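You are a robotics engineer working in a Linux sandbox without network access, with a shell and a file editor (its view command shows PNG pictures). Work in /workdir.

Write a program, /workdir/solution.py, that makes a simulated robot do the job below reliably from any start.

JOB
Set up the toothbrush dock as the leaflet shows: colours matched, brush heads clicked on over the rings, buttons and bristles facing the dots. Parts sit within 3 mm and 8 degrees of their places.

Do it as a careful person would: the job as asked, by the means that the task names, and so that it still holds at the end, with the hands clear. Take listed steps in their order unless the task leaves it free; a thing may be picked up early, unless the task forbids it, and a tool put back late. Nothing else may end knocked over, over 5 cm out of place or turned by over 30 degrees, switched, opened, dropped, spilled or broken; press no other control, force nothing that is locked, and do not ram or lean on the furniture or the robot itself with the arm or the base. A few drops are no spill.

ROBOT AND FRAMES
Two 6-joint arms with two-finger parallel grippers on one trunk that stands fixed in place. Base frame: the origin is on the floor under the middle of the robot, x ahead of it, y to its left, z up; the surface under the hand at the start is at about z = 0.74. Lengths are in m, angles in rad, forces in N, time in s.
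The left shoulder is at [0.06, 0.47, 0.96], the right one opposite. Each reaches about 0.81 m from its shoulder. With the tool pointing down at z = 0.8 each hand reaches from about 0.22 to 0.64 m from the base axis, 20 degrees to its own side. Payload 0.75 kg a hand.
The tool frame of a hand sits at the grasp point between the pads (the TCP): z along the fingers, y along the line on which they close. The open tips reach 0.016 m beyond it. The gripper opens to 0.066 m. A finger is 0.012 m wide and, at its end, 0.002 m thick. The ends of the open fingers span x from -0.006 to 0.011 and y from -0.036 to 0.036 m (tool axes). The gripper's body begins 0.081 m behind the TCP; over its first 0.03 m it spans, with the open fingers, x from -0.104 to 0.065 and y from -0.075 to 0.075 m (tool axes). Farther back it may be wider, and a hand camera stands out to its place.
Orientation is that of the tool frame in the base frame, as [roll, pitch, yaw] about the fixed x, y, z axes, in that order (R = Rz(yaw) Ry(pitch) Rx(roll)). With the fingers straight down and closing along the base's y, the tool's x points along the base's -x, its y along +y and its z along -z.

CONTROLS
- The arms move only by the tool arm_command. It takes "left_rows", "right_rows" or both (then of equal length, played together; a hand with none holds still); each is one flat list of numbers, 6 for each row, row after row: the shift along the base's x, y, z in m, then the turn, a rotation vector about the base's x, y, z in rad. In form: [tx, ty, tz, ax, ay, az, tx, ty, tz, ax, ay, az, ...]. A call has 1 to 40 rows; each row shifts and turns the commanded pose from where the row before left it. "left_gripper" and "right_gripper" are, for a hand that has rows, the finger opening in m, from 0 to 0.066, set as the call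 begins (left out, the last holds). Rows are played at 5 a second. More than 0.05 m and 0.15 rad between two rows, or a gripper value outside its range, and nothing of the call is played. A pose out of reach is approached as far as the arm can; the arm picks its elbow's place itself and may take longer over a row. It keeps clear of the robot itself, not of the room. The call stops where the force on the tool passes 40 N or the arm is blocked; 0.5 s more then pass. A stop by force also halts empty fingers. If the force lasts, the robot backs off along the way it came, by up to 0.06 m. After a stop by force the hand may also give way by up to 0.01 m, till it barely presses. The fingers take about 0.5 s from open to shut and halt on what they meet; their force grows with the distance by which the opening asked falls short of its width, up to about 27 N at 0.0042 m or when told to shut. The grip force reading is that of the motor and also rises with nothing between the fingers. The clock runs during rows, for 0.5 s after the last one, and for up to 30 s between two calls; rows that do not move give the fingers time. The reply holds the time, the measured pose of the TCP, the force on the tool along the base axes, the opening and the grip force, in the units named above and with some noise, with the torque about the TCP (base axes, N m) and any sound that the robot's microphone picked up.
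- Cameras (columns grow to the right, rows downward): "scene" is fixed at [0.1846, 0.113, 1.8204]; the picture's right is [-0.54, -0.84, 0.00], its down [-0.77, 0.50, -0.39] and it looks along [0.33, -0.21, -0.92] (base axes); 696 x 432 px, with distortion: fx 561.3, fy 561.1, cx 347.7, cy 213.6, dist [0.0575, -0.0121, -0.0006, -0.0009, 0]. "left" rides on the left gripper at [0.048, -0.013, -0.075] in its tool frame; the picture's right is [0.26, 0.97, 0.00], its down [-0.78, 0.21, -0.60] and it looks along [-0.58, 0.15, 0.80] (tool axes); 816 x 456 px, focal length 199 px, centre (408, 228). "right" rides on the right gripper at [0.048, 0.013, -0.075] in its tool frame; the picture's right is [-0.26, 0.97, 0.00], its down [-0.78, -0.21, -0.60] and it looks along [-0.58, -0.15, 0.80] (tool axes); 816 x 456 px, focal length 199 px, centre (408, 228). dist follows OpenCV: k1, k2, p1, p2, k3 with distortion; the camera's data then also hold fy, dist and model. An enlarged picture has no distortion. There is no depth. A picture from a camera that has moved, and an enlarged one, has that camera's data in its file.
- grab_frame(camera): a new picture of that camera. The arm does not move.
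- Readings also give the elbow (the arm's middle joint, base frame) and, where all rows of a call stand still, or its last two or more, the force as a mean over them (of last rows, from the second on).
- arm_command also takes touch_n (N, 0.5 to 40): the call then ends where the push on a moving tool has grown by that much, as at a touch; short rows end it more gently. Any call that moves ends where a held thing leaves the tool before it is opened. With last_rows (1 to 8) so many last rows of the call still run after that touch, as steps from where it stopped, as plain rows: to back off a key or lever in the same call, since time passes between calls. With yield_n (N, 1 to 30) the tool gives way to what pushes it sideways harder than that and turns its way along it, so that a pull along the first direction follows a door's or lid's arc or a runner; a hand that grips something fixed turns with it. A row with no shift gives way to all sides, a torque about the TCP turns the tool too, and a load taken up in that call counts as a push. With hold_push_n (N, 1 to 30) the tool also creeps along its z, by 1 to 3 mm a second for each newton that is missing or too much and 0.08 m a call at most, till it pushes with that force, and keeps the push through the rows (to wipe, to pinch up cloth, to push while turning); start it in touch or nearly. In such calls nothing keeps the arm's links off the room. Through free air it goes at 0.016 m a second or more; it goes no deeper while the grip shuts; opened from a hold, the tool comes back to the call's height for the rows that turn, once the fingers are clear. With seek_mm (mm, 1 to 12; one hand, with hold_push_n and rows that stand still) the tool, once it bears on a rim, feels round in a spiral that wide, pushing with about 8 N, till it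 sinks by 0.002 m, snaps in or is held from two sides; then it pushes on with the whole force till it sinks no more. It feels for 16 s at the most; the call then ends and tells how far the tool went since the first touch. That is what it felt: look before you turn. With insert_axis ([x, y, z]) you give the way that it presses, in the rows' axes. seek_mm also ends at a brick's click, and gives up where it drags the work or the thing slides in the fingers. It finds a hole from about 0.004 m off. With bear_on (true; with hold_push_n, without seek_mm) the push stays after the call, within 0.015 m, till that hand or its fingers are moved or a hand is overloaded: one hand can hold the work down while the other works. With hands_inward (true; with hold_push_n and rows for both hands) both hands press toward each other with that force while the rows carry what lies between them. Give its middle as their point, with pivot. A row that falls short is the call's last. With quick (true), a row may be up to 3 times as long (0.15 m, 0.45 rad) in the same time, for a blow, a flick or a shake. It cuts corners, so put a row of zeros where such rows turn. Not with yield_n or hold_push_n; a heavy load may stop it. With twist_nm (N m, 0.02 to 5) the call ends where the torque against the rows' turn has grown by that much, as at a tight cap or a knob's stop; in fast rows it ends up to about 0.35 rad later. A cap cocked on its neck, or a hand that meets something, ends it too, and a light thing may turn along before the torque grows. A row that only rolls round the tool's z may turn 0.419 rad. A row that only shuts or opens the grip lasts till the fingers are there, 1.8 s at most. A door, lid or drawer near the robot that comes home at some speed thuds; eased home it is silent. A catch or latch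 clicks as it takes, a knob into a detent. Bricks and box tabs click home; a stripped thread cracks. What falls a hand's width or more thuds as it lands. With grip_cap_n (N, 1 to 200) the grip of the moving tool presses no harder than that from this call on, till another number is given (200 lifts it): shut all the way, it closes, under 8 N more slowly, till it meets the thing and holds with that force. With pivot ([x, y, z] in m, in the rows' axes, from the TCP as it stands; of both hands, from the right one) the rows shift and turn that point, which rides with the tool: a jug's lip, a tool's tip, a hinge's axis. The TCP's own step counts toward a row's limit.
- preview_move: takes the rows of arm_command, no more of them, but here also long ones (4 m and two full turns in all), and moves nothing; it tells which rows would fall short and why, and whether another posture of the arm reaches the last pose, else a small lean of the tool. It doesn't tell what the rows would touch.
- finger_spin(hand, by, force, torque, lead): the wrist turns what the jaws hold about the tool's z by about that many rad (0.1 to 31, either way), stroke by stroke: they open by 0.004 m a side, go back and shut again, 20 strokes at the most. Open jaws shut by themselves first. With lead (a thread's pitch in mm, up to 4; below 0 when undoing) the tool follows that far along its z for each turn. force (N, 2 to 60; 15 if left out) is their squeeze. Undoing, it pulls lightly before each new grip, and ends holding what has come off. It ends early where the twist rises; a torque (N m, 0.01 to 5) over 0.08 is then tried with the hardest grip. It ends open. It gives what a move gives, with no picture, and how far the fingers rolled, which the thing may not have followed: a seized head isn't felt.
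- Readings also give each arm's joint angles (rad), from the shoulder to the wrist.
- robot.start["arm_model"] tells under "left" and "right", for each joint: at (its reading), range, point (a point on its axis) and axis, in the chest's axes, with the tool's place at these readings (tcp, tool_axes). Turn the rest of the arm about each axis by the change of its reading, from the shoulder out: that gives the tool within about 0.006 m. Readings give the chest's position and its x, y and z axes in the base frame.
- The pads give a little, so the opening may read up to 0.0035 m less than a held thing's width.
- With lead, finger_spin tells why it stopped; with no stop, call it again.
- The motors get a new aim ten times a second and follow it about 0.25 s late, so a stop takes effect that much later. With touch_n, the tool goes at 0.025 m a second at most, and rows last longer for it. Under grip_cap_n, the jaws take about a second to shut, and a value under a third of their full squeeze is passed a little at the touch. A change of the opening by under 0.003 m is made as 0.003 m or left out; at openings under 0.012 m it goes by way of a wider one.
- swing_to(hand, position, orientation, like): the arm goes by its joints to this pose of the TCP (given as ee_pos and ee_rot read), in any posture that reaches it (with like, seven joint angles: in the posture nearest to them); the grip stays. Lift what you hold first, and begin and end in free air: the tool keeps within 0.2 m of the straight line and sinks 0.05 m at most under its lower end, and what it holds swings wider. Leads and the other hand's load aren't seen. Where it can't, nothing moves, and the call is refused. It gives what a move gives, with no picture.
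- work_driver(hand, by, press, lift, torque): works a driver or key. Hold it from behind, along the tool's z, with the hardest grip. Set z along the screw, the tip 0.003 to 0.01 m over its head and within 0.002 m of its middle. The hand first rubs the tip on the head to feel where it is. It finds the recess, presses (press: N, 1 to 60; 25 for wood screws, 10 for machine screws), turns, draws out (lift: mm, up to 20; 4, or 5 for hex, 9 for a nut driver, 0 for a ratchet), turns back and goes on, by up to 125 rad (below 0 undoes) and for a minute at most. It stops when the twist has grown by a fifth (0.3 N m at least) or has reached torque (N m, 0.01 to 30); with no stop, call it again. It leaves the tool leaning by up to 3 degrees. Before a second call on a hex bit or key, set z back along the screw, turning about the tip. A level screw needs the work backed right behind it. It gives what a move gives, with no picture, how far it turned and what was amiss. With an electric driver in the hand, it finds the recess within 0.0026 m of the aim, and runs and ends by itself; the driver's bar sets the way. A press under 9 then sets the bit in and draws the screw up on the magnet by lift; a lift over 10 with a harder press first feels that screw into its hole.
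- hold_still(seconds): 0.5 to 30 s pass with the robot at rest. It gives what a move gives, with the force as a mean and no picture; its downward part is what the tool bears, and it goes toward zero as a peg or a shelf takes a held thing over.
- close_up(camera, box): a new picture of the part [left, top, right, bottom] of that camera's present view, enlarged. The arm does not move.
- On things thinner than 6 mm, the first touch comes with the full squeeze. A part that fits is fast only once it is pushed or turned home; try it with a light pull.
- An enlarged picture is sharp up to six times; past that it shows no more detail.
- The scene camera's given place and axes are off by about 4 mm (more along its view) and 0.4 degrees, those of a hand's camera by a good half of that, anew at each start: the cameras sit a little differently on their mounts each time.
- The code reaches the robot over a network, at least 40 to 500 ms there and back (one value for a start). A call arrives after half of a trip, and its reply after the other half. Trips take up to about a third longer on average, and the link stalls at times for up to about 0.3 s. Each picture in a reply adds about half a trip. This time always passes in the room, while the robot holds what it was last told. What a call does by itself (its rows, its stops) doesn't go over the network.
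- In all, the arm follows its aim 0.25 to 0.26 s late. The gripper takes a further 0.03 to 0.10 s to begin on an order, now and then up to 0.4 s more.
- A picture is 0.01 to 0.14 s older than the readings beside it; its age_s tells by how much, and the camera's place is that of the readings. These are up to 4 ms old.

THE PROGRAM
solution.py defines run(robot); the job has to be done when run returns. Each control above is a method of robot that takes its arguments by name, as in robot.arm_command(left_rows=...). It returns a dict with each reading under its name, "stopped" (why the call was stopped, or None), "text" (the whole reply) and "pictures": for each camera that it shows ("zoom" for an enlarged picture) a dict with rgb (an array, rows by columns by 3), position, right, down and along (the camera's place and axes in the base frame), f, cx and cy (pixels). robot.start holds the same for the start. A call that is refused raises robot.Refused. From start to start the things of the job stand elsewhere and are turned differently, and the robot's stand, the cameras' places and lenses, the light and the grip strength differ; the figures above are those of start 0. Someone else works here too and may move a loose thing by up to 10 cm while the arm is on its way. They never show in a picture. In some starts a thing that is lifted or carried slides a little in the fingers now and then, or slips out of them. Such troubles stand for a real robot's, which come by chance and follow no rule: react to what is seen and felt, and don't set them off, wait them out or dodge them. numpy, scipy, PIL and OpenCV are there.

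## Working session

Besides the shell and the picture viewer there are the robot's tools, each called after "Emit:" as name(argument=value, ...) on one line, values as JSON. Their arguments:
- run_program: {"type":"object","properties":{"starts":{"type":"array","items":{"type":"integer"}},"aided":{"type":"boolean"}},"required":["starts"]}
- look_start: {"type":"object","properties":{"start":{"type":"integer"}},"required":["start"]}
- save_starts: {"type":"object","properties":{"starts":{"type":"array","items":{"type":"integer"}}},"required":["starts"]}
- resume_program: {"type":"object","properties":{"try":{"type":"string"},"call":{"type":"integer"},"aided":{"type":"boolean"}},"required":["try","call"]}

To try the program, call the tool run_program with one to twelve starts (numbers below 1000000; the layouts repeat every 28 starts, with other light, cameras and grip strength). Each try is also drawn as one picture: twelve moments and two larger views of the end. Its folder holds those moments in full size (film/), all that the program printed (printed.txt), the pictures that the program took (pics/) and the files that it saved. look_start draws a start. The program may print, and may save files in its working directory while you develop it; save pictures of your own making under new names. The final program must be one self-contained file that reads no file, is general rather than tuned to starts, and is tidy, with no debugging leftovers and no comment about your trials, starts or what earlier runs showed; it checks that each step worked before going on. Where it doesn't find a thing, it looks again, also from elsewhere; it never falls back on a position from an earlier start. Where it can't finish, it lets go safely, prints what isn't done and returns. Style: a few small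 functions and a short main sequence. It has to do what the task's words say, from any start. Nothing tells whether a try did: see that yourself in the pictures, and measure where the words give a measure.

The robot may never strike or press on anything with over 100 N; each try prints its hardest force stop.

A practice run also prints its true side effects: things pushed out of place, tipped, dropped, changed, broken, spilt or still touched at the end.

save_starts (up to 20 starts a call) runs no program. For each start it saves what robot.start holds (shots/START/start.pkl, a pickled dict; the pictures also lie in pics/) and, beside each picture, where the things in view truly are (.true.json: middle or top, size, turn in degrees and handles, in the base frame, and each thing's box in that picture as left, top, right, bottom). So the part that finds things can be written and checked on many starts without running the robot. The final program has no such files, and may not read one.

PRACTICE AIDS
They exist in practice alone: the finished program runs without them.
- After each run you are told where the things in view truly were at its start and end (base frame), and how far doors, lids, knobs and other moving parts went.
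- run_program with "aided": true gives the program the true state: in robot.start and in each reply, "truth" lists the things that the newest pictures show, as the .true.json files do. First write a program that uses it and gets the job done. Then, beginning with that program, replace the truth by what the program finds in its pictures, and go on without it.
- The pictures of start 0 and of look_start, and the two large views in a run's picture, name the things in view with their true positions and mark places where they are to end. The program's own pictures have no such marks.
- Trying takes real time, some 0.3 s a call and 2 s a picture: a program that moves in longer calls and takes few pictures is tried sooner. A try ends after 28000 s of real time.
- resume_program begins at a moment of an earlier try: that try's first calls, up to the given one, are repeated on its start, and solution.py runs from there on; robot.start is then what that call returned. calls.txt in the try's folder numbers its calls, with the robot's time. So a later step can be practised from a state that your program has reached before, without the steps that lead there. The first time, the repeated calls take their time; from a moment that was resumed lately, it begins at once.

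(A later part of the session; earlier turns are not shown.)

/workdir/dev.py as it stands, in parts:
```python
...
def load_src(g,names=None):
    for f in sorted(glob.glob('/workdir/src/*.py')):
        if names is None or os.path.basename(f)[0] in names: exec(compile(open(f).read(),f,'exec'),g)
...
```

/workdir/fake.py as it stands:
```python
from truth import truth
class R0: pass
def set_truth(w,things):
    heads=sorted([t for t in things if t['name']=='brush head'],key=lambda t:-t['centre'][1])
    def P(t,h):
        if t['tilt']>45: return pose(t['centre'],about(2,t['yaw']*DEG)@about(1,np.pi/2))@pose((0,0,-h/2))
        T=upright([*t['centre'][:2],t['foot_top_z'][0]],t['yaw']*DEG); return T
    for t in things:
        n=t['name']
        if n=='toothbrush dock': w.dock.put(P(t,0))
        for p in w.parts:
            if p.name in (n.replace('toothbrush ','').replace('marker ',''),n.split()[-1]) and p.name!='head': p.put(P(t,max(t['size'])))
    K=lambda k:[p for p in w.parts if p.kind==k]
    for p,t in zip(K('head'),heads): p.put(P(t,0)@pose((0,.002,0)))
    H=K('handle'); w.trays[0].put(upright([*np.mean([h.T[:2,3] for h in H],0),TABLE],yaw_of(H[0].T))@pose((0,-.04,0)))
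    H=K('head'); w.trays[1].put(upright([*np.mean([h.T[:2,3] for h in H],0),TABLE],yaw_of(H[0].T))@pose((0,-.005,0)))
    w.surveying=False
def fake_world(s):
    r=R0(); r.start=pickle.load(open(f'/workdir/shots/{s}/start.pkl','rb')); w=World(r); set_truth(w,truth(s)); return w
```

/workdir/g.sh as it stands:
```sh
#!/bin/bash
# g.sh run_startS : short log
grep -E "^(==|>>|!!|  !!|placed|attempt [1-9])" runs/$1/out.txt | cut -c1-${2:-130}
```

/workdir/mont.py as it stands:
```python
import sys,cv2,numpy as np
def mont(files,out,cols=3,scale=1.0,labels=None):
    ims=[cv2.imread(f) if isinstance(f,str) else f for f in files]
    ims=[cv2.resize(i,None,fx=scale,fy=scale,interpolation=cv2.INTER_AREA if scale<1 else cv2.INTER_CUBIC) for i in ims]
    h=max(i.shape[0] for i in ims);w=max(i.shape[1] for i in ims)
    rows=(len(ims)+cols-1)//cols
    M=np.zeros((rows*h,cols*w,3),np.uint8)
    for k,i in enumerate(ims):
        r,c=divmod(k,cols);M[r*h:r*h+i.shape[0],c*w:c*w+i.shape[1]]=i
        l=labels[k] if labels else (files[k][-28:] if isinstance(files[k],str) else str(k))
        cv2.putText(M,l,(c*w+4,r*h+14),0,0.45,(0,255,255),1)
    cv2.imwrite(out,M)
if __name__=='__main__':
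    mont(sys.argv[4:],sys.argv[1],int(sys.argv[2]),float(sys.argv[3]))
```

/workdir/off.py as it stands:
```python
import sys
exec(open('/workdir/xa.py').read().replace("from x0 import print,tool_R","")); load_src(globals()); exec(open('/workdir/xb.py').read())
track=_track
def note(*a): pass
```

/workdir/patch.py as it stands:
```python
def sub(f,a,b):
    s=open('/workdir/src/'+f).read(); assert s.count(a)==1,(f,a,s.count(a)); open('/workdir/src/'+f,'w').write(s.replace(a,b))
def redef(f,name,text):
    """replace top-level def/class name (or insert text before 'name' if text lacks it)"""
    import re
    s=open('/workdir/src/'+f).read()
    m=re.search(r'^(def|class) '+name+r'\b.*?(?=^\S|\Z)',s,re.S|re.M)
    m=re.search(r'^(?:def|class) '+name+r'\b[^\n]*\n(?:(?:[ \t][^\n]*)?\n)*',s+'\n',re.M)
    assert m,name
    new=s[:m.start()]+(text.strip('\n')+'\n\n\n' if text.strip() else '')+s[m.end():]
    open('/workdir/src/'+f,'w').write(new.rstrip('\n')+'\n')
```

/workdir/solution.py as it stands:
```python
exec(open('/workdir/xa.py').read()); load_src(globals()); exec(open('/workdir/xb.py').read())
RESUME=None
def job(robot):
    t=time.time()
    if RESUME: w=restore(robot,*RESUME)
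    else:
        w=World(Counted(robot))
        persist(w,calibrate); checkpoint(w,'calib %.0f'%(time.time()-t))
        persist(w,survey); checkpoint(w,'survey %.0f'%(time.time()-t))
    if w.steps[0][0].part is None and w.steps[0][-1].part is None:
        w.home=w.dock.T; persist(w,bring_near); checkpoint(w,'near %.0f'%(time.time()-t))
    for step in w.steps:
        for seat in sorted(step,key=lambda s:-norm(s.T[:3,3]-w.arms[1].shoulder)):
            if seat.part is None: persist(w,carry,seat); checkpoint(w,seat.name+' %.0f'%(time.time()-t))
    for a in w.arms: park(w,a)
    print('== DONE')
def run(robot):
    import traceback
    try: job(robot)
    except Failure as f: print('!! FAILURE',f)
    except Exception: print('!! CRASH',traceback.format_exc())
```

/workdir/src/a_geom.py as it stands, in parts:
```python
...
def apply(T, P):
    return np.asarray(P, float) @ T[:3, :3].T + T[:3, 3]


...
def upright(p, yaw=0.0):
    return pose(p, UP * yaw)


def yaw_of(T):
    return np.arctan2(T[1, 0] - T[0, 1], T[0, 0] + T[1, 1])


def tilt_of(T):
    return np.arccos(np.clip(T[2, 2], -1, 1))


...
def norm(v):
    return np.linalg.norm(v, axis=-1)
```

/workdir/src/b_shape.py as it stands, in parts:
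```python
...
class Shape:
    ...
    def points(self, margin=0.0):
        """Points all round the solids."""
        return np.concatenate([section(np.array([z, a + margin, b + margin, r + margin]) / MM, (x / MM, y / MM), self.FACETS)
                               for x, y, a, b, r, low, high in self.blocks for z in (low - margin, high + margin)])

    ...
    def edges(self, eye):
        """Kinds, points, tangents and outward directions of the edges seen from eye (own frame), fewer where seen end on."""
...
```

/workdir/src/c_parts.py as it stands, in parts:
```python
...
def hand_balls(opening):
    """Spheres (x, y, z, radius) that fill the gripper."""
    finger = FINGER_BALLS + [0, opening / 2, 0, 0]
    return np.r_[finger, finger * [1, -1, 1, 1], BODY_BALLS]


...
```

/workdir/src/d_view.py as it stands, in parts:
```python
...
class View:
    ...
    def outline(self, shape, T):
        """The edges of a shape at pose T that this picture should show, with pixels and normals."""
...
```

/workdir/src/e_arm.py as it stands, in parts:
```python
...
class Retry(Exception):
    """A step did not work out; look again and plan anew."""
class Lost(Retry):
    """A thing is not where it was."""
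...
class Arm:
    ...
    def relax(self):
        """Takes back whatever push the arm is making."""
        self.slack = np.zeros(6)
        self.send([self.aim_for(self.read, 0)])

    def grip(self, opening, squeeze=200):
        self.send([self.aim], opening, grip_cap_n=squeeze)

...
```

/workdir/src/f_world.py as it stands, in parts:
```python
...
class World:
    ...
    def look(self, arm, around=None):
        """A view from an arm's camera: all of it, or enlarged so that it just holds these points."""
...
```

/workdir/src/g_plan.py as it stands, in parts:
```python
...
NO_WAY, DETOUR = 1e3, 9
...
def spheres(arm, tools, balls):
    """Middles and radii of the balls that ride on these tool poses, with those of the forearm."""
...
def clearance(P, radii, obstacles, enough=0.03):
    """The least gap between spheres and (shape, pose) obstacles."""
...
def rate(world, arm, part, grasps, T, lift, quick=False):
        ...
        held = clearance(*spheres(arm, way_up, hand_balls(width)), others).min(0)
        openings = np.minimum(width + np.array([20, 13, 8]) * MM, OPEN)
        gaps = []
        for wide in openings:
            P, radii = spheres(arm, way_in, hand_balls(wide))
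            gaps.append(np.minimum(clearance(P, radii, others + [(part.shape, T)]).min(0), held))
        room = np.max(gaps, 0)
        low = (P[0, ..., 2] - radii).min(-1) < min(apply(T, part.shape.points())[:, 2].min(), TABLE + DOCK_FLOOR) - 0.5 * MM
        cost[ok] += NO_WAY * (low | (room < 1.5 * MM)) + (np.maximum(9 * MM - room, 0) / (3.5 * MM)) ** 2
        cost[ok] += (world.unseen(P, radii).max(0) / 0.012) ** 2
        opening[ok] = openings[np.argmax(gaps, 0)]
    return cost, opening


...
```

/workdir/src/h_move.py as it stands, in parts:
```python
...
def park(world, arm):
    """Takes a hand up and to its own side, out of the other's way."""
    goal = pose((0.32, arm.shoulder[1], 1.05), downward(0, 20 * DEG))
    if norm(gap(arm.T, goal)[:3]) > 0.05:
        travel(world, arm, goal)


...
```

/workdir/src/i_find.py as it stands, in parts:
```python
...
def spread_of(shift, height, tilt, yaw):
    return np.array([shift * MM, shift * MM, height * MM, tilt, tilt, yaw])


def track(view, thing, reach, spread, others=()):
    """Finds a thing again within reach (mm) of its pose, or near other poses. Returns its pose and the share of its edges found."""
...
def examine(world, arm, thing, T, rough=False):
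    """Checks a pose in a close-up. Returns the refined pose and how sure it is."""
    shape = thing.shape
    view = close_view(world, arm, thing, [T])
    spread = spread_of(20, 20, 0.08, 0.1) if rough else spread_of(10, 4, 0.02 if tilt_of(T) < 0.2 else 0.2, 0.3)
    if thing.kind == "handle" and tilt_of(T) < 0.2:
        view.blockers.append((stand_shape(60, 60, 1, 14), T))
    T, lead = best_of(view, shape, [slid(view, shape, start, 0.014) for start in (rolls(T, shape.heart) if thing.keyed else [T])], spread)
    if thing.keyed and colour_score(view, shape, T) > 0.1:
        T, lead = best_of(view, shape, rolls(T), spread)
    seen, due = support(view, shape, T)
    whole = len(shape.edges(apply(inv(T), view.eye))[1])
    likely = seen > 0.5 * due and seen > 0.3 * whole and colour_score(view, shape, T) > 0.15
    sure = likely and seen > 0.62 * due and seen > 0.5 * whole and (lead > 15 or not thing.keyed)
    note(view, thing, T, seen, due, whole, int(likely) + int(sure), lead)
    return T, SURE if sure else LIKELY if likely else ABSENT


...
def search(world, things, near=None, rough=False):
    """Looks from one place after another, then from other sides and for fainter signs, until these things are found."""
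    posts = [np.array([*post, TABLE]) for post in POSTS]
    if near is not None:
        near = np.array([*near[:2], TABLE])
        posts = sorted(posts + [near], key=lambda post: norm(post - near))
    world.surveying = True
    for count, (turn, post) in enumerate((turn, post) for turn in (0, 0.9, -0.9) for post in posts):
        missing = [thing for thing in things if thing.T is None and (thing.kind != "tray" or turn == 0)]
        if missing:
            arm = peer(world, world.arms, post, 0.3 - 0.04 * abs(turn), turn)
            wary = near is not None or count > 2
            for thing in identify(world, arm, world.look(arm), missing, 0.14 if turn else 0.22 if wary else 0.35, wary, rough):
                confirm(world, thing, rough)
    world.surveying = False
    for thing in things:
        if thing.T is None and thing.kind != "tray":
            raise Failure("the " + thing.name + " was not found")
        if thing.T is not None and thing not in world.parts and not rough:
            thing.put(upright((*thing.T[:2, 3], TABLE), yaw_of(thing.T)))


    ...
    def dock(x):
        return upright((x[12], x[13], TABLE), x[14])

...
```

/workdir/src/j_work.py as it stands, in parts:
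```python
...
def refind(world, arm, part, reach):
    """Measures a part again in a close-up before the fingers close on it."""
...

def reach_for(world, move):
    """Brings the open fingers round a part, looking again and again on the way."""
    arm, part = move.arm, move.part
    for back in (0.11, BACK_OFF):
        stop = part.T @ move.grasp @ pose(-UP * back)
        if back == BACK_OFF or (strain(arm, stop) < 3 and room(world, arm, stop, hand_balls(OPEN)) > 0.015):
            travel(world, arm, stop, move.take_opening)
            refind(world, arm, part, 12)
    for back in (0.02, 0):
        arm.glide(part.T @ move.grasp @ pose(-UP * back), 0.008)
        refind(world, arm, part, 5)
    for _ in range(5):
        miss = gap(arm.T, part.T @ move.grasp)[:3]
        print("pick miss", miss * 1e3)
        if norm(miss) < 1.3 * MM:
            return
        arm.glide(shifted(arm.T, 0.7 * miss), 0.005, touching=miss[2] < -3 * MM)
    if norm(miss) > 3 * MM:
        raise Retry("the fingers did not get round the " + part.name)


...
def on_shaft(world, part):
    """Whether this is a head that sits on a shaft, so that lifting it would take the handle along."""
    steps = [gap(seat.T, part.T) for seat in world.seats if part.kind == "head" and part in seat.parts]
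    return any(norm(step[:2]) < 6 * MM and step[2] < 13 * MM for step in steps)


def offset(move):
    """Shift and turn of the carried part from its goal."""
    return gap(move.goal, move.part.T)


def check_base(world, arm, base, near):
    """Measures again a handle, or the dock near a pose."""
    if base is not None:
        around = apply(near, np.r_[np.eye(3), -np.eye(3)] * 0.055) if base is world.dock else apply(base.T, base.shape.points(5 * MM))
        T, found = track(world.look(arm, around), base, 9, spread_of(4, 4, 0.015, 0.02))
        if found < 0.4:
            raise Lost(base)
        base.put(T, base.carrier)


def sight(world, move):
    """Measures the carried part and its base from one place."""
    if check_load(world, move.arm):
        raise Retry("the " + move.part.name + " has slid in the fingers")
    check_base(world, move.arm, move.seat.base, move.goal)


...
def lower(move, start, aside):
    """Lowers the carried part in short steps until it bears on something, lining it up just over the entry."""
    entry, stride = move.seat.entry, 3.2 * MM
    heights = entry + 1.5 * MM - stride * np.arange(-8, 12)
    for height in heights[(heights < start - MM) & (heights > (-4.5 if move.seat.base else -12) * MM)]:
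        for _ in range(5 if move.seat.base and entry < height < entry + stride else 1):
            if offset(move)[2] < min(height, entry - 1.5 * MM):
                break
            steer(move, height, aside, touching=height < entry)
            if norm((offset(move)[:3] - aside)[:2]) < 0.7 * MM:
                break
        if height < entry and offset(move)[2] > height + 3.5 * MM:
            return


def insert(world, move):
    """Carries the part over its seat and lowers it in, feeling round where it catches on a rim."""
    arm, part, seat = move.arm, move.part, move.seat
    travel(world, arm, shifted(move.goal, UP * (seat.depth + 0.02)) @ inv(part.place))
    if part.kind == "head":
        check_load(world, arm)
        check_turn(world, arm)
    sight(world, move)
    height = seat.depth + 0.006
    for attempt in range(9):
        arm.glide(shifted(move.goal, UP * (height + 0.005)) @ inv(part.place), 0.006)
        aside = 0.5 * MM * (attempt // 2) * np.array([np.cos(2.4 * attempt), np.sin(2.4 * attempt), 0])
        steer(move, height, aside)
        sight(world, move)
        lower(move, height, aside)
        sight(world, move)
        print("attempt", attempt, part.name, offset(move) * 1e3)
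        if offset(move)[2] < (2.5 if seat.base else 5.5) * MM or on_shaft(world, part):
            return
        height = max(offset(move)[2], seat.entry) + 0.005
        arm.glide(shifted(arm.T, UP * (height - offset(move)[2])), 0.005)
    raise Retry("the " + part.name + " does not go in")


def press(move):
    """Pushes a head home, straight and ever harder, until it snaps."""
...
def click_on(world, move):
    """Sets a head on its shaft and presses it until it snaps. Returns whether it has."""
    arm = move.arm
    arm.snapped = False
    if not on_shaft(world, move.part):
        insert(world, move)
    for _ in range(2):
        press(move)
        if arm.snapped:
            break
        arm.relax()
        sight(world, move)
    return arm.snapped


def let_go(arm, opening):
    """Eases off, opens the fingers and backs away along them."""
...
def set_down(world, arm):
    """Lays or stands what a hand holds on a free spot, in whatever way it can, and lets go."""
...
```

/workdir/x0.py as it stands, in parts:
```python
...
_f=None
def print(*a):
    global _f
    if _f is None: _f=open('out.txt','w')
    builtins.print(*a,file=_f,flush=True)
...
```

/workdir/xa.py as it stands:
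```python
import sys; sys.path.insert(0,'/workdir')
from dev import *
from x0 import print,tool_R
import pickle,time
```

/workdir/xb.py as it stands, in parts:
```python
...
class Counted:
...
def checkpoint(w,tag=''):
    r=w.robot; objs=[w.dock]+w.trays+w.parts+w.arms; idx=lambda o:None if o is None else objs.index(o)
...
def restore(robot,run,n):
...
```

```bash
cd /workdir && cat > p1.py <<'E'
from patch import *
redef('j_work.py','check_base','''
def check_base(world, arm, base, near):
    """Measures again a handle, or the dock near a pose, unless it is out of sight. A handle keeps the dock's turn."""
    if base is None:
        return
    close = apply(near, np.r_[np.eye(3), -np.eye(3)] * 0.055) if base is world.dock else apply(base.T, base.shape.points(5 * MM))
    for around in (close, None):
        view = world.look(arm, around)
        T, found = track(view, base, 9, spread_of(4, 4, 0.015, 0.02))
        in_sight = len(view.outline(base.shape, T)[0]) > 25
        if in_sight and found > 0.42:
            return base.put(T @ upright(0 * UP, (yaw_of(world.dock.T) - yaw_of(T)) * (base is not world.dock)), base.carrier)
    if in_sight:
        raise Lost(base)
''')
sub('j_work.py','if offset(move)[2] < (2.5 if seat.base else 5.5) * MM or on_shaft(world, part):','if offset(move)[2] < 5.3 * MM or on_shaft(world, part):')
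sub('j_work.py','if height < entry and offset(move)[2] > height + 3.5 * MM:','if height < entry and offset(move)[2] > height + 4.5 * MM:')
sub('g_plan.py','''        cost[ok] += NO_WAY * (low | (room < 1.5 * MM)) + (np.maximum(9 * MM - room, 0) / (3.5 * MM)) ** 2
''','''        cost[ok] += NO_WAY * (low | (room < -1.5 * MM)) + (np.maximum(9 * MM - room, 0) / (3.5 * MM)) ** 2
        cost[ok] += np.maximum(1.5 * MM - room, 0) / (0.05 * MM)
''')
sub('j_work.py','''def reach_for(world, move):''','''def check_rims(world, move):
    """Measures again a tray whose rim is close to the fingers' way, and gives up the grasp if it has become too tight."""
    def free(tray):
        return clearance(*spheres(move.arm, move.part.T @ move.grasp, hand_balls(move.take_opening)), [(tray.shape, tray.T)])

    for tray in world.trays:
        if tray.T is not None and free(tray) < 0.008:
            T, found = track(world.look(move.arm), tray, 9, spread_of(4, 4, 0.003, 0.01))
            print("rim %.1f" % (free(tray) * 1e3), end=" ")
            tray.put(T if found > 0.45 else tray.T)
            print("%.1f" % (free(tray) * 1e3))
            if free(tray) < (1.5 - len(move.part.failed)) * MM:
                raise Retry("the tray's rim is in the way")


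def reach_for(world, move):''')
sub('j_work.py','''            refind(world, arm, part, 12)
    for back''','''            refind(world, arm, part, 12)
    check_rims(world, move)
    for back''')
sub('j_work.py','(1.5 - len(move.part.failed)) * MM','(2.5 - len(move.part.failed)) * MM')
sub('i_find.py','''    whole = len(shape.edges(apply(inv(T), view.eye))[1])
''','''    whole = min(len(shape.edges(apply(inv(T), view.eye))[1]), 560)
''')
sub('i_find.py','''        if thing.T is not None and thing not in world.parts and not rough:
            thing.put(upright((*thing.T[:2, 3], TABLE), yaw_of(thing.T)))
''','''        if thing.T is not None and not rough:
            floor = world.floor(thing.T[:3, 3]) if thing in world.parts else TABLE
            if thing not in world.parts or (tilt_of(thing.T) < 0.1 and abs(thing.T[2, 3] - floor) < 0.008):
                thing.put(upright((*thing.T[:2, 3], floor), yaw_of(thing.T)))
''')
E
python3 p1.py; cat > t_mv.py <<'E'
exec(open('/workdir/off.py').read())
from builtins import print
import glob,re
for d in sorted(glob.glob('runs/02[0-9]_start*')):
    s=int(d.split('start')[1]); m=re.search(r'== checkpoint (\d+) survey',open(d+'/out.txt').read()) if os.path.exists(d+'/out.txt') else None
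    if not m: continue
    try: w=restore(None,d[5:],int(m.group(1)))
    except Exception as e: print(d,e); continue
    f=fake_world(s); out=[]
    for a,b in zip([w.dock]+w.parts,[f.dock]+f.parts):
        if a.T is None or b.T is None: continue
        e=min(norm((a.T-c.T)[:2,3]) for c in [f.dock]+f.parts if c.name==a.name and c.T is not None)
        if e>.018: out.append('%s %.0f'%(a.name,e*1e3))
    print(d,out)
E
python3 t_mv.py
```

```text
runs/022_start1 []
runs/022_start21 []
runs/022_start7 ['timer 55']
runs/023_start1 []
runs/023_start27 []
runs/024_start1 []
runs/024_start27 []
runs/024_start3 []
runs/026_start27 []
runs/026_start7 ['timer 55']
runs/028_start1 []
runs/028_start18 []
```

```bash
cd /workdir && cat >> xb.py <<'E'
DROP=[]
_follow2=Arm.follow
def follow2(self,path,*a,**k):
    if self.load and self.load.kind in DROP and len(path)>9:
        DROP.remove(self.load.kind); _follow2(self,path[:int(len(path)*.5)],*a,**k)
        print('!! TEST DROP',self.load.name,self.load.T[:3,3]*1e3); self.grip(.066); self.grip(0); raise Retry('the held thing left the tool')
    _follow2(self,path,*a,**k)
Arm.follow=follow2
E
python3 - <<'E'
s=open('/workdir/solution.py').read()
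s=s.replace("RESUME=None","RESUME=('028_start1',95); DROP[:]=['handle','ring','head','beaker']")
open('/workdir/solution.py','w').write(s)
E
python3 -c "
exec(open('/workdir/solution.py').read())
w=restore(None,*RESUME); print(w.dock.T)"; rm -f out.txt
```

```text
(no output)
```

Emit:
resume_program(try="028_start1", call=95, aided=true)

```text
start 1: the program ran to its end; ended at 307 s after 44 calls; force stops 0; side effects: none; picture: runs/029_start1/film.png
truly, at the start (base frame, m): toothbrush dock middle [0.475, -0.089, 0.761], turned -1.0 degrees; teal toothbrush handle middle [0.503, 0.267, 0.82], turned -94.0 degrees; teal marker ring middle [0.353, -0.318, 0.744], turned -164.0 degrees; pink toothbrush handle middle [0.566, 0.153, 0.82], turned -94.0 degrees; pink marker ring middle [0.561, -0.358, 0.749], turned -68.0 degrees; blue toothbrush handle middle [0.496, 0.158, 0.82], turned -94.0 degrees; blue marker ring middle [0.525, -0.227, 0.744], turned -141.0 degrees; yellow toothbrush handle middle [0.573, 0.263, 0.82], turned -94.0 degrees; yellow marker ring middle [0.349, -0.425, 0.744], turned -149.0 degrees; rinse beaker middle [0.638, -0.224, 0.781], turned 120.0 degrees; sand timer middle [0.43, 0.295, 0.785], turned 29.0 degrees; brush head middle [0.518, -0.299, 0.785], turned -90.0 degrees; brush head middle [0.518, -0.343, 0.785], turned -90.0 degrees; brush head middle [0.518, -0.387, 0.785], turned -90.0 degrees; brush head middle [0.518, -0.431, 0.785], turned -90.0 degrees; brush head tray middle [0.515, -0.365, 0.749], turned -90.0 degrees
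truly, at the end (base frame, m): toothbrush dock middle [0.475, -0.089, 0.761], turned -1.0 degrees; teal toothbrush handle middle [0.503, 0.267, 0.82], turned -94.0 degrees; teal marker ring middle [0.353, -0.318, 0.744], turned -164.0 degrees; pink toothbrush handle middle [0.566, 0.153, 0.82], turned -94.0 degrees; pink marker ring middle [0.561, -0.358, 0.749], turned -68.0 degrees; blue toothbrush handle middle [0.496, 0.158, 0.82], turned -94.0 degrees; blue marker ring middle [0.525, -0.227, 0.744], turned -141.0 degrees; yellow toothbrush handle middle [0.417, 0.272, 0.759], turned -117.0 degrees; yellow marker ring middle [0.349, -0.425, 0.744], turned -149.0 degrees; rinse beaker middle [0.638, -0.224, 0.781], turned 120.0 degrees; sand timer middle [0.43, 0.295, 0.785], turned 29.0 degrees; brush head middle [0.518, -0.299, 0.785], turned -90.0 degrees; brush head middle [0.518, -0.343, 0.785], turned -90.0 degrees; brush head middle [0.518, -0.387, 0.785], turned -90.0 degrees; brush head middle [0.518, -0.431, 0.785], turned -90.0 degrees; handle tray middle [0.495, 0.213, 0.748], turned -94.0 degrees
```

```bash
cd /workdir && cut -c1-170 runs/029_start1/out.txt | tail -40
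```

```text
!! TEST DROP yellow handle [491.8 231.2 930.9]
  !! c111 left ['heard: thud'] None
!! RETRY the held thing left the tool
  t006 c118 yellow handle no 52/127/179 col 0.16 z4.9 at [429.1 260.2 746.8] yaw 153 tilt 3 lead 21 TRUE [-14.    8.7 -61.7] dyaw 90.3 tilt 89
  t007 c119 yellow handle no 43/128/128 col 0.35 z3.8 at [465.5 251.  738.4] yaw -160 tilt 1 lead 4 TRUE [36.8 16.8  7.6] dyaw 66.2 tilt 0
  t008 c121 yellow handle no 0/84/243 col 0.00 z4.9 at [526.9 283.  755.6] yaw 73 tilt 95 lead 0 TRUE [-10.7   0.6  -0.7] dyaw -167.0 tilt 0
  t009 c123 yellow handle no 17/121/225 col -0.23 z4.4 at [442.8 180.9 754.8] yaw 62 tilt 120 lead 1 TRUE [ 22.7 -24.6  30.5] dyaw -156.4 tilt 0
  t010 c126 yellow handle no 21/91/197 col 0.38 z5.1 at [432.7 274.1 750.1] yaw 169 tilt 2 lead 1 TRUE [-14.7  -0.2 -65.1] dyaw 74.0 tilt 89
  t011 c127 yellow handle no 37/143/151 col 0.25 z3.8 at [471.8 257.7 743.5] yaw 113 tilt 0 lead 0 TRUE [30.9  8.8  2.5] dyaw 152.6 tilt 0
  t012 c129 yellow handle no 7/79/231 col 0.34 z2.5 at [436.8 243.3 754.9] yaw -173 tilt 98 lead 7 TRUE [-14.3 -41.4   3.1] dyaw 78.8 tilt 0
  t013 c131 yellow handle maybe 90/96/250 col 0.40 z3.3 at [480.8 238.4 767.6] yaw -64 tilt 89 lead 7 TRUE [ 1.9 -0.3 -9.8] dyaw -52.9 tilt 89
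  t014 c133 yellow handle OK 224/300/300 col 0.56 z2.3 at [477.  240.7 762.8] yaw -131 tilt 89 lead 25 TRUE [ 5.8 -2.5 -5.3] dyaw 14.5 tilt 89
>> yellow handle left 79.2 spot [  0.    4.9 110.9] lean 75
  t015 c136 yellow handle 0.78 [-0.8 -0.6 -0.8 -1.3 -0.7 -0.9] z2.2 TRUE [ 6.6 -1.9 -4.4] dyaw 14.5 tilt 89
  t016 c138 yellow handle 0.84 [  0.2   0.5  -1.1   3.9 -10.4  -1.3] z1.8 TRUE [ 6.4 -2.5 -2.8] dyaw 15.0 tilt 89
  t017 c139 tray 0.84 [-1.6 -2.2 -2.4  0.1 -0.  15.2] z1.0 TRUE [ 4.4 -4.1  5.4] dyaw 179.9 tilt 0
!! CRASH Traceback (most recent call last):
  File "solution.py", line 19, in run
    try: job(robot)
         ~~~^^^^^^^
  File "solution.py", line 14, in job
    if seat.part is None: persist(w,carry,seat); checkpoint(w,seat.name+' %.0f'%(time.time()-t))
                          ~~~~~~~^^^^^^^^^^^^^^
  File "/workdir/src/j_work.py", line 327, in persist
    if action(world, *details):
       ~~~~~~^^^^^^^^^^^^^^^^^
  File "/workdir/src/j_work.py", line 281, in carry
    pick(world, move)
    ~~~~^^^^^^^^^^^^^
  File "/workdir/src/j_work.py", line 61, in pick
    reach_for(world, move)
    ~~~~~~~~~^^^^^^^^^^^^^
  File "/workdir/src/j_work.py", line 42, in reach_for
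    check_rims(world, move)
    ~~~~~~~~~~^^^^^^^^^^^^^
  File "/workdir/src/j_work.py", line 27, in check_rims
    print("rim %.1f" % (free(tray) * 1e3), end=" ")
    ~~~~~^^^^^^^^^^^^^^^^^^^^^^^^^^^^^^^^^^^^^^^^^^
TypeError: print() got an unexpected keyword argument 'end'
```

```bash
cd /workdir && python3 - <<'E'
from patch import *
sub('j_work.py','''            print("rim %.1f" % (free(tray) * 1e3), end=" ")
            tray.put(T if found > 0.45 else tray.T)
            print("%.1f" % (free(tray) * 1e3))
''','''            print("rim %.1f" % (free(tray) * 1e3))
            tray.put(T if found > 0.45 else tray.T)
            print("rim now %.1f" % (free(tray) * 1e3))
''')
E
python3 mont.py v/a.png 2 1 runs/029_start1/t013.jpg runs/029_start1/t014.jpg runs/029_start1/t016.jpg runs/029_start1/t017.jpg runs/029_start1/t006.jpg runs/029_start1/t012.jpg
```

```text
(no output)
```

View /workdir/v/a.png

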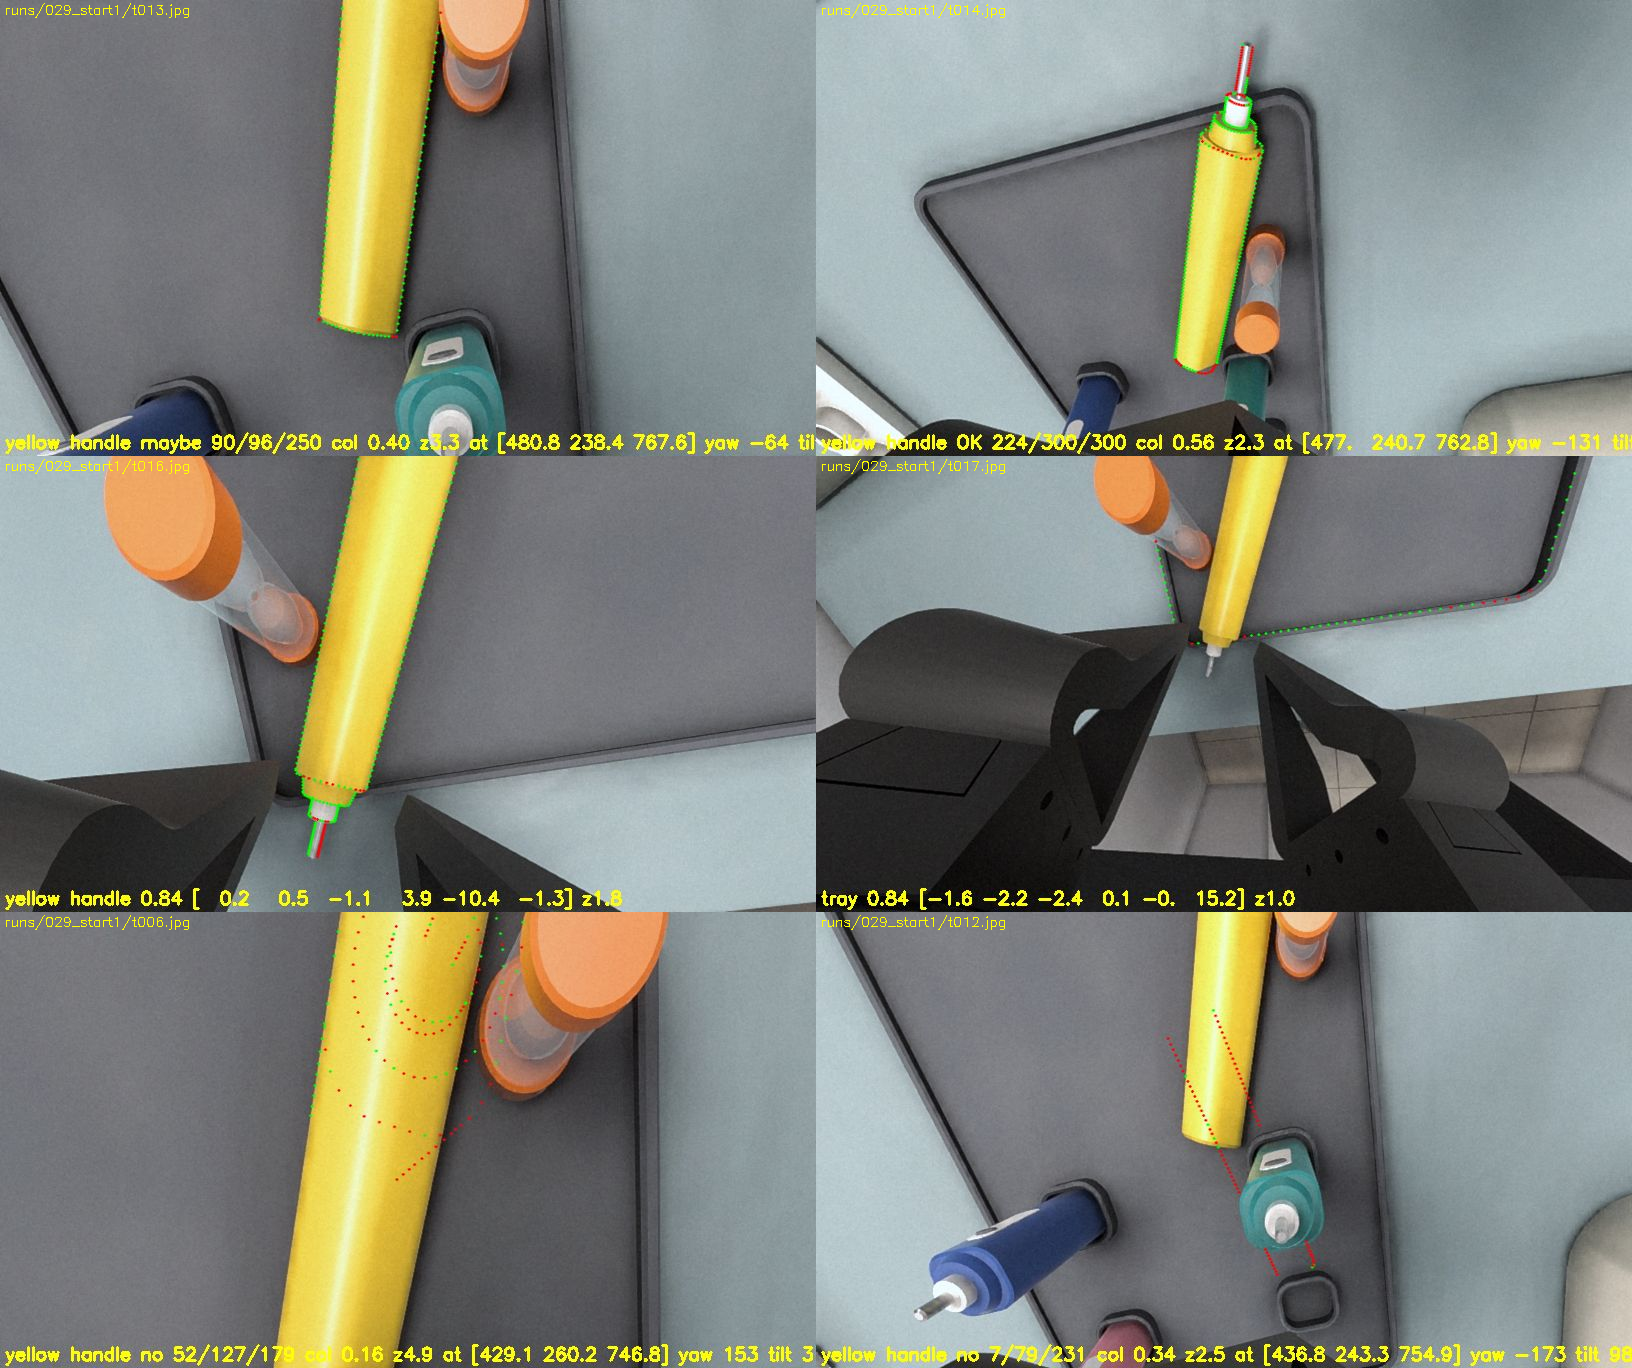

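Emit:
resume_program(try="028_start1", call=95, aided=true)

```text
start 1: the program ran to its end; ended at 1398 s after 759 calls; force stops 0; side effects: none; picture: runs/030_start1/film.png
truly, at the start (base frame, m): toothbrush dock middle [0.475, -0.089, 0.761], turned -1.0 degrees; teal toothbrush handle middle [0.503, 0.267, 0.82], turned -94.0 degrees; teal marker ring middle [0.353, -0.318, 0.744], turned -164.0 degrees; pink toothbrush handle middle [0.566, 0.153, 0.82], turned -94.0 degrees; pink marker ring middle [0.561, -0.358, 0.749], turned -68.0 degrees; blue toothbrush handle middle [0.496, 0.158, 0.82], turned -94.0 degrees; blue marker ring middle [0.525, -0.227, 0.744], turned -141.0 degrees; yellow toothbrush handle middle [0.573, 0.263, 0.82], turned -94.0 degrees; yellow marker ring middle [0.349, -0.425, 0.744], turned -149.0 degrees; rinse beaker middle [0.638, -0.224, 0.781], turned 120.0 degrees; sand timer middle [0.43, 0.295, 0.785], turned 29.0 degrees; brush head middle [0.518, -0.299, 0.785], turned -90.0 degrees; brush head middle [0.518, -0.343, 0.785], turned -90.0 degrees; brush head middle [0.518, -0.387, 0.785], turned -90.0 degrees; brush head middle [0.518, -0.431, 0.785], turned -90.0 degrees; brush head tray middle [0.515, -0.365, 0.749], turned -90.0 degrees
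truly, at the end (base frame, m): toothbrush dock middle [0.475, -0.089, 0.761], turned -1.0 degrees; teal toothbrush handle middle [0.389, -0.081, 0.837], turned -2.0 degrees; teal marker ring middle [0.389, -0.081, 0.891], turned -33.0 degrees; pink toothbrush handle middle [0.433, -0.082, 0.837], turned -2.0 degrees; pink marker ring middle [0.432, -0.082, 0.891], turned -153.0 degrees; blue toothbrush handle middle [0.477, -0.083, 0.837], turned -1.0 degrees; blue marker ring middle [0.477, -0.083, 0.891], turned -68.0 degrees; yellow toothbrush handle middle [0.521, -0.084, 0.837], turned -1.0 degrees; yellow marker ring middle [0.521, -0.084, 0.891], turned -113.0 degrees; rinse beaker middle [0.585, -0.092, 0.803], turned -16.0 degrees; sand timer middle [0.349, -0.08, 0.802], turned 150.0 degrees; brush head middle [0.521, -0.086, 0.935], turned -3.0 degrees; brush head middle [0.477, -0.085, 0.936], turned -2.0 degrees; brush head middle [0.433, -0.084, 0.935], turned -1.0 degrees; brush head middle [0.389, -0.083, 0.935], turned -4.0 degrees; brush head tray middle [0.516, -0.364, 0.749], turned -89.0 degrees
```

```bash
cd /workdir; ./g.sh 030_start1 110 | grep -v "heard: snap'\] None"; grep "^rim" runs/030_start1/out.txt | tr '\n' ' '
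```

```text
== checkpoint 95 near 0
>> yellow handle left 9.9 spot [ 1.8  0.  96.7] lean 15
!! TEST DROP yellow handle [494.4 232.2 930.3]
  !! c114 left ['heard: thud'] None
!! RETRY the held thing left the tool
>> yellow handle left 19.0 spot [  0.    1.2 112.8] lean 40
placed yellow handle spot 0.88 [ 0.4 -2.1  0.6  5.5 -2.6 -1.9]
>> yellow handle right 0.2 yellow handle [ 0.   0.  82.9] lean 30
placed yellow handle yellow handle 0.90 [-0.   0.4  0.4  8.1  0.5  5.5]
== checkpoint 192 yellow handle 263
>> blue handle left 9.7 spot [ 0.   0.  82.9] lean 30
placed blue handle spot 0.90 [-0.4 -0.9  0.8  2.2 -0.9 -0.1]
>> blue handle right 0.3 blue handle [ 0.   0.  82.9] lean 30
placed blue handle blue handle 0.78 [  0.3  -0.3   0.   -1.8  -3.7 -14.2]
== checkpoint 260 blue handle 420
>> pink handle left 9.7 spot [ 0.   0.  82.9] lean 30
placed pink handle spot 0.89 [-0.7 -0.6  1.2  2.6  4.8 -3.9]
>> pink handle right 0.3 pink handle [ 0.   0.  82.9] lean 30
!! RETRY the pink handle has slid in the fingers
placed pink handle pink handle 0.88 [-0.2  0.1  0.5 -0.6 -3.  -0.1]
== checkpoint 332 pink handle 586
>> teal handle left 7.5 teal handle [-1.2  0.  96.8] lean 40
!! RETRY the teal handle has slid in the fingers
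attempt 1 teal handle [-0.1 -0.1 -0.  11.2  2.6 -5.5]
placed teal handle teal handle 0.79 [ 0.6  0.1 -0.   1.9 -4.5  5.7]
== checkpoint 391 teal handle 686
>> yellow ring right 2.3 yellow ring [ 1.5 -2.6 18.4] lean 30
!! TEST DROP yellow ring [ 486.5 -299.7  849.4]
  !! c407 right ['heard: thud'] None
!! RETRY the held thing left the tool
>> yellow ring right 2.4 yellow ring [-2.6  1.5 18.4] lean 30
placed yellow ring yellow ring 0.59 [-0.3 -0.6  0.6  2.2  4.8 -0. ]
== checkpoint 449 yellow ring 768
>> blue ring right 2.3 blue ring [-2.6  1.5 18.4] lean 30
placed blue ring blue ring 0.93 [-0.2 -0.2 -0.   2.6 -0.1  0.4]
== checkpoint 487 blue ring 815
>> pink ring right 3.0 pink ring [-0.2  0.1 18. ] lean 15
placed pink ring pink ring 0.83 [ 0.1 -0.3  0.3  0.4  1.7 -0.3]
== checkpoint 525 pink ring 866
>> teal ring right 2.2 teal ring [ 0.   3.  18.4] lean 30
placed teal ring teal ring 0.98 [ 0.4  0.6 -0.2  2.1 -0.8  0.6]
== checkpoint 560 teal ring 914
>> yellow brush head right 3.0 yellow brush head [-0.7 -1.3 21.5] lean 30
!! TEST DROP head [ 533.4 -203.5  860.8]
  !! c574 right ['heard: thud'] None
!! RETRY the held thing left the tool
>> yellow brush head right 2.3 yellow brush head [-0.7 -1.3 21.5] lean 30
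placed head yellow brush head 0.68 [ 1.   1.3  0.1 -8.1  6.  12.3]
== checkpoint 622 yellow brush head 1039
>> blue brush head right 2.5 blue brush head [ 0.7  0.7 21.6] lean 15
placed head blue brush head 0.71 [  0.9   0.6  -1.   -7.9  -5.4 -13.8]
== checkpoint 666 blue brush head 1121
>> pink brush head right 2.5 pink brush head [ 0.7  0.7 21.6] lean 15
placed head pink brush head 0.73 [  0.5   0.3  -4.5   4.4 -16.2  -6.8]
== checkpoint 711 pink brush head 1211
>> teal brush head right 2.2 teal brush head [ 0.5  0.9 21.6] lean 15
placed head teal brush head 0.67 [  0.6   0.6  -0.9   5.1 -11.  -44.3]
== checkpoint 756 teal brush head 1302
>> beaker right 2.4 beaker [-0.8 -0.8 74.8] lean 40
!! TEST DROP beaker [ 601.5 -145.6  808.2]
!! RETRY the held thing left the tool
>> beaker right 2.6 beaker [ 0.   2.3 74.5] lean 50
placed beaker beaker 0.75 [  0.2   0.7  -0.5 -18.5  -5.7   0.5]
== checkpoint 809 beaker 1386
>> timer left 0.7 timer [ 0.6 -2.4 82.4] lean 40
!! LOST the timer is not where it was
>> timer left 0.4 timer [ 0.   2.5 82.4] lean 40
placed timer timer 0.87 [  1.2  -0.1  -0.2   0.1 -16.4   0.4]
== checkpoint 853 timer 1479
== DONE
rim 7.5 rim now 10.5 rim 7.7 rim now 8.1 
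```

```bash
cd /workdir && cat > src/z_main.py <<'E'


# ---------------------------------------------------------------- the job

def assemble(world):
    """Fills the seats step by step as the leaflet has them, in each step the far ones first."""
    for step in world.steps:
        for seat in sorted(step, key=lambda seat: -norm(seat.T[:3, 3] - world.arms[1].shoulder)):
            persist(world, carry, seat)


def withdraw(world):
    """Puts down whatever is still held and takes the hands clear."""
    for arm in world.arms:
        with suppress(Retry):
            if arm.load and on_shaft(world, arm.load):
                let_go(arm, 0.028)
            elif arm.load:
                set_down(world, arm)
    for arm in world.arms:
        with suppress(Retry):
            park(world, arm)


def run(robot):
    world = World(robot)
    try:
        persist(world, calibrate)
        persist(world, survey)
        persist(world, bring_near)
        assemble(world)
    except Failure as failure:
        print("Stopped:", failure)
    withdraw(world)
    missing = [seat.name for seat in world.seats if seat.part is None]
    print("Not in place: " + ", ".join(missing) if missing else "The dock is set up.")
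E
python3 - <<'E'
from patch import *
sub('j_work.py','''    for _ in range(2):
        press(move)
        if arm.snapped:
            break
        arm.relax()
        sight(world, move)
    return arm.snapped
''','''    for _ in range(2):
        press(move)
        if arm.snapped:
            return True
        arm.relax()
        sight(world, move)
    return offset(move)[2] < 1.2 * MM
''')
sub('j_work.py','Sets a head on its shaft and presses it until it snaps. Returns whether it has.','Sets a head on its shaft and presses it on. Returns whether it was heard to snap or is seen to be home.')
sub('j_work.py','for part in seat.parts]' if False else 'for seat in world.seats if part.kind == "head" and part in seat.parts]','for seat in world.seats if part.kind == "head" and part in seat.parts and seat.base.carrier]')
E
cat > drv.py <<'E'
exec(open('/workdir/xa.py').read()); load_src(globals()); exec(open('/workdir/xb.py').read())
RESUME=None
T0=time.time(); _persist=persist; _run=run; _World=World
def persist(w,action,*d):
    if RESUME and action in (calibrate,survey) or d and d[0].part is not None or action is bring_near and any(s.part for s in w.seats): return
    if w.home is None: w.home=w.dock.T
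    _persist(w,action,*d); checkpoint(w,'%s %.0f'%(d[0].name if d else action.__name__,time.time()-T0))
def run(robot):
    import traceback
    global World
    w=restore(robot,*RESUME) if RESUME else _World(Counted(robot))
    World=lambda r:w
    try: _run(robot); print('== END')
    except Exception: print('!! CRASH',traceback.format_exc())
E
cp drv.py solution.py; sed -i 's/^def print(\*a)/def print(*a,**k)/' x0.py; grep -n "def print" -A4 x0.py; sed -i "s/(==|>>|!!|  !!|placed/(==|>>|!!|  !!|Stopped|Not in|The dock|placed/" g.sh
cat > s.sh <<'E'
#!/bin/bash
# s.sh NNN : one summary per start
for d in runs/$1_start*; do echo "## $d $(grep -c '^attempt [1-9]' $d/out.txt) re-attempts; $(grep -E '^== checkpoint' $d/out.txt | sed -n 2p | cut -c14-); last: $(grep -E '^==' $d/out.txt | tail -2 | cut -c4- | tr '\n' ' ') $(grep -E '^(Stopped|Not in|The dock)' $d/out.txt | cut -c1-90| tr '\n' ' ')"; grep -E "^(!!|  !!|>> drag)" $d/out.txt | grep -v "heard: snap'\] None" | cut -c1-130 | uniq -c | head -${2:-8}; done
E
python3 -c "
exec(open('/workdir/solution.py').read())
print('ok')"; rm -f out.txt
```

```text
8:def print(*a,**k):
9-    global _f
10-    if _f is None: _f=open('out.txt','w')
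11-    builtins.print(*a,file=_f,flush=True)
12-class X:
```

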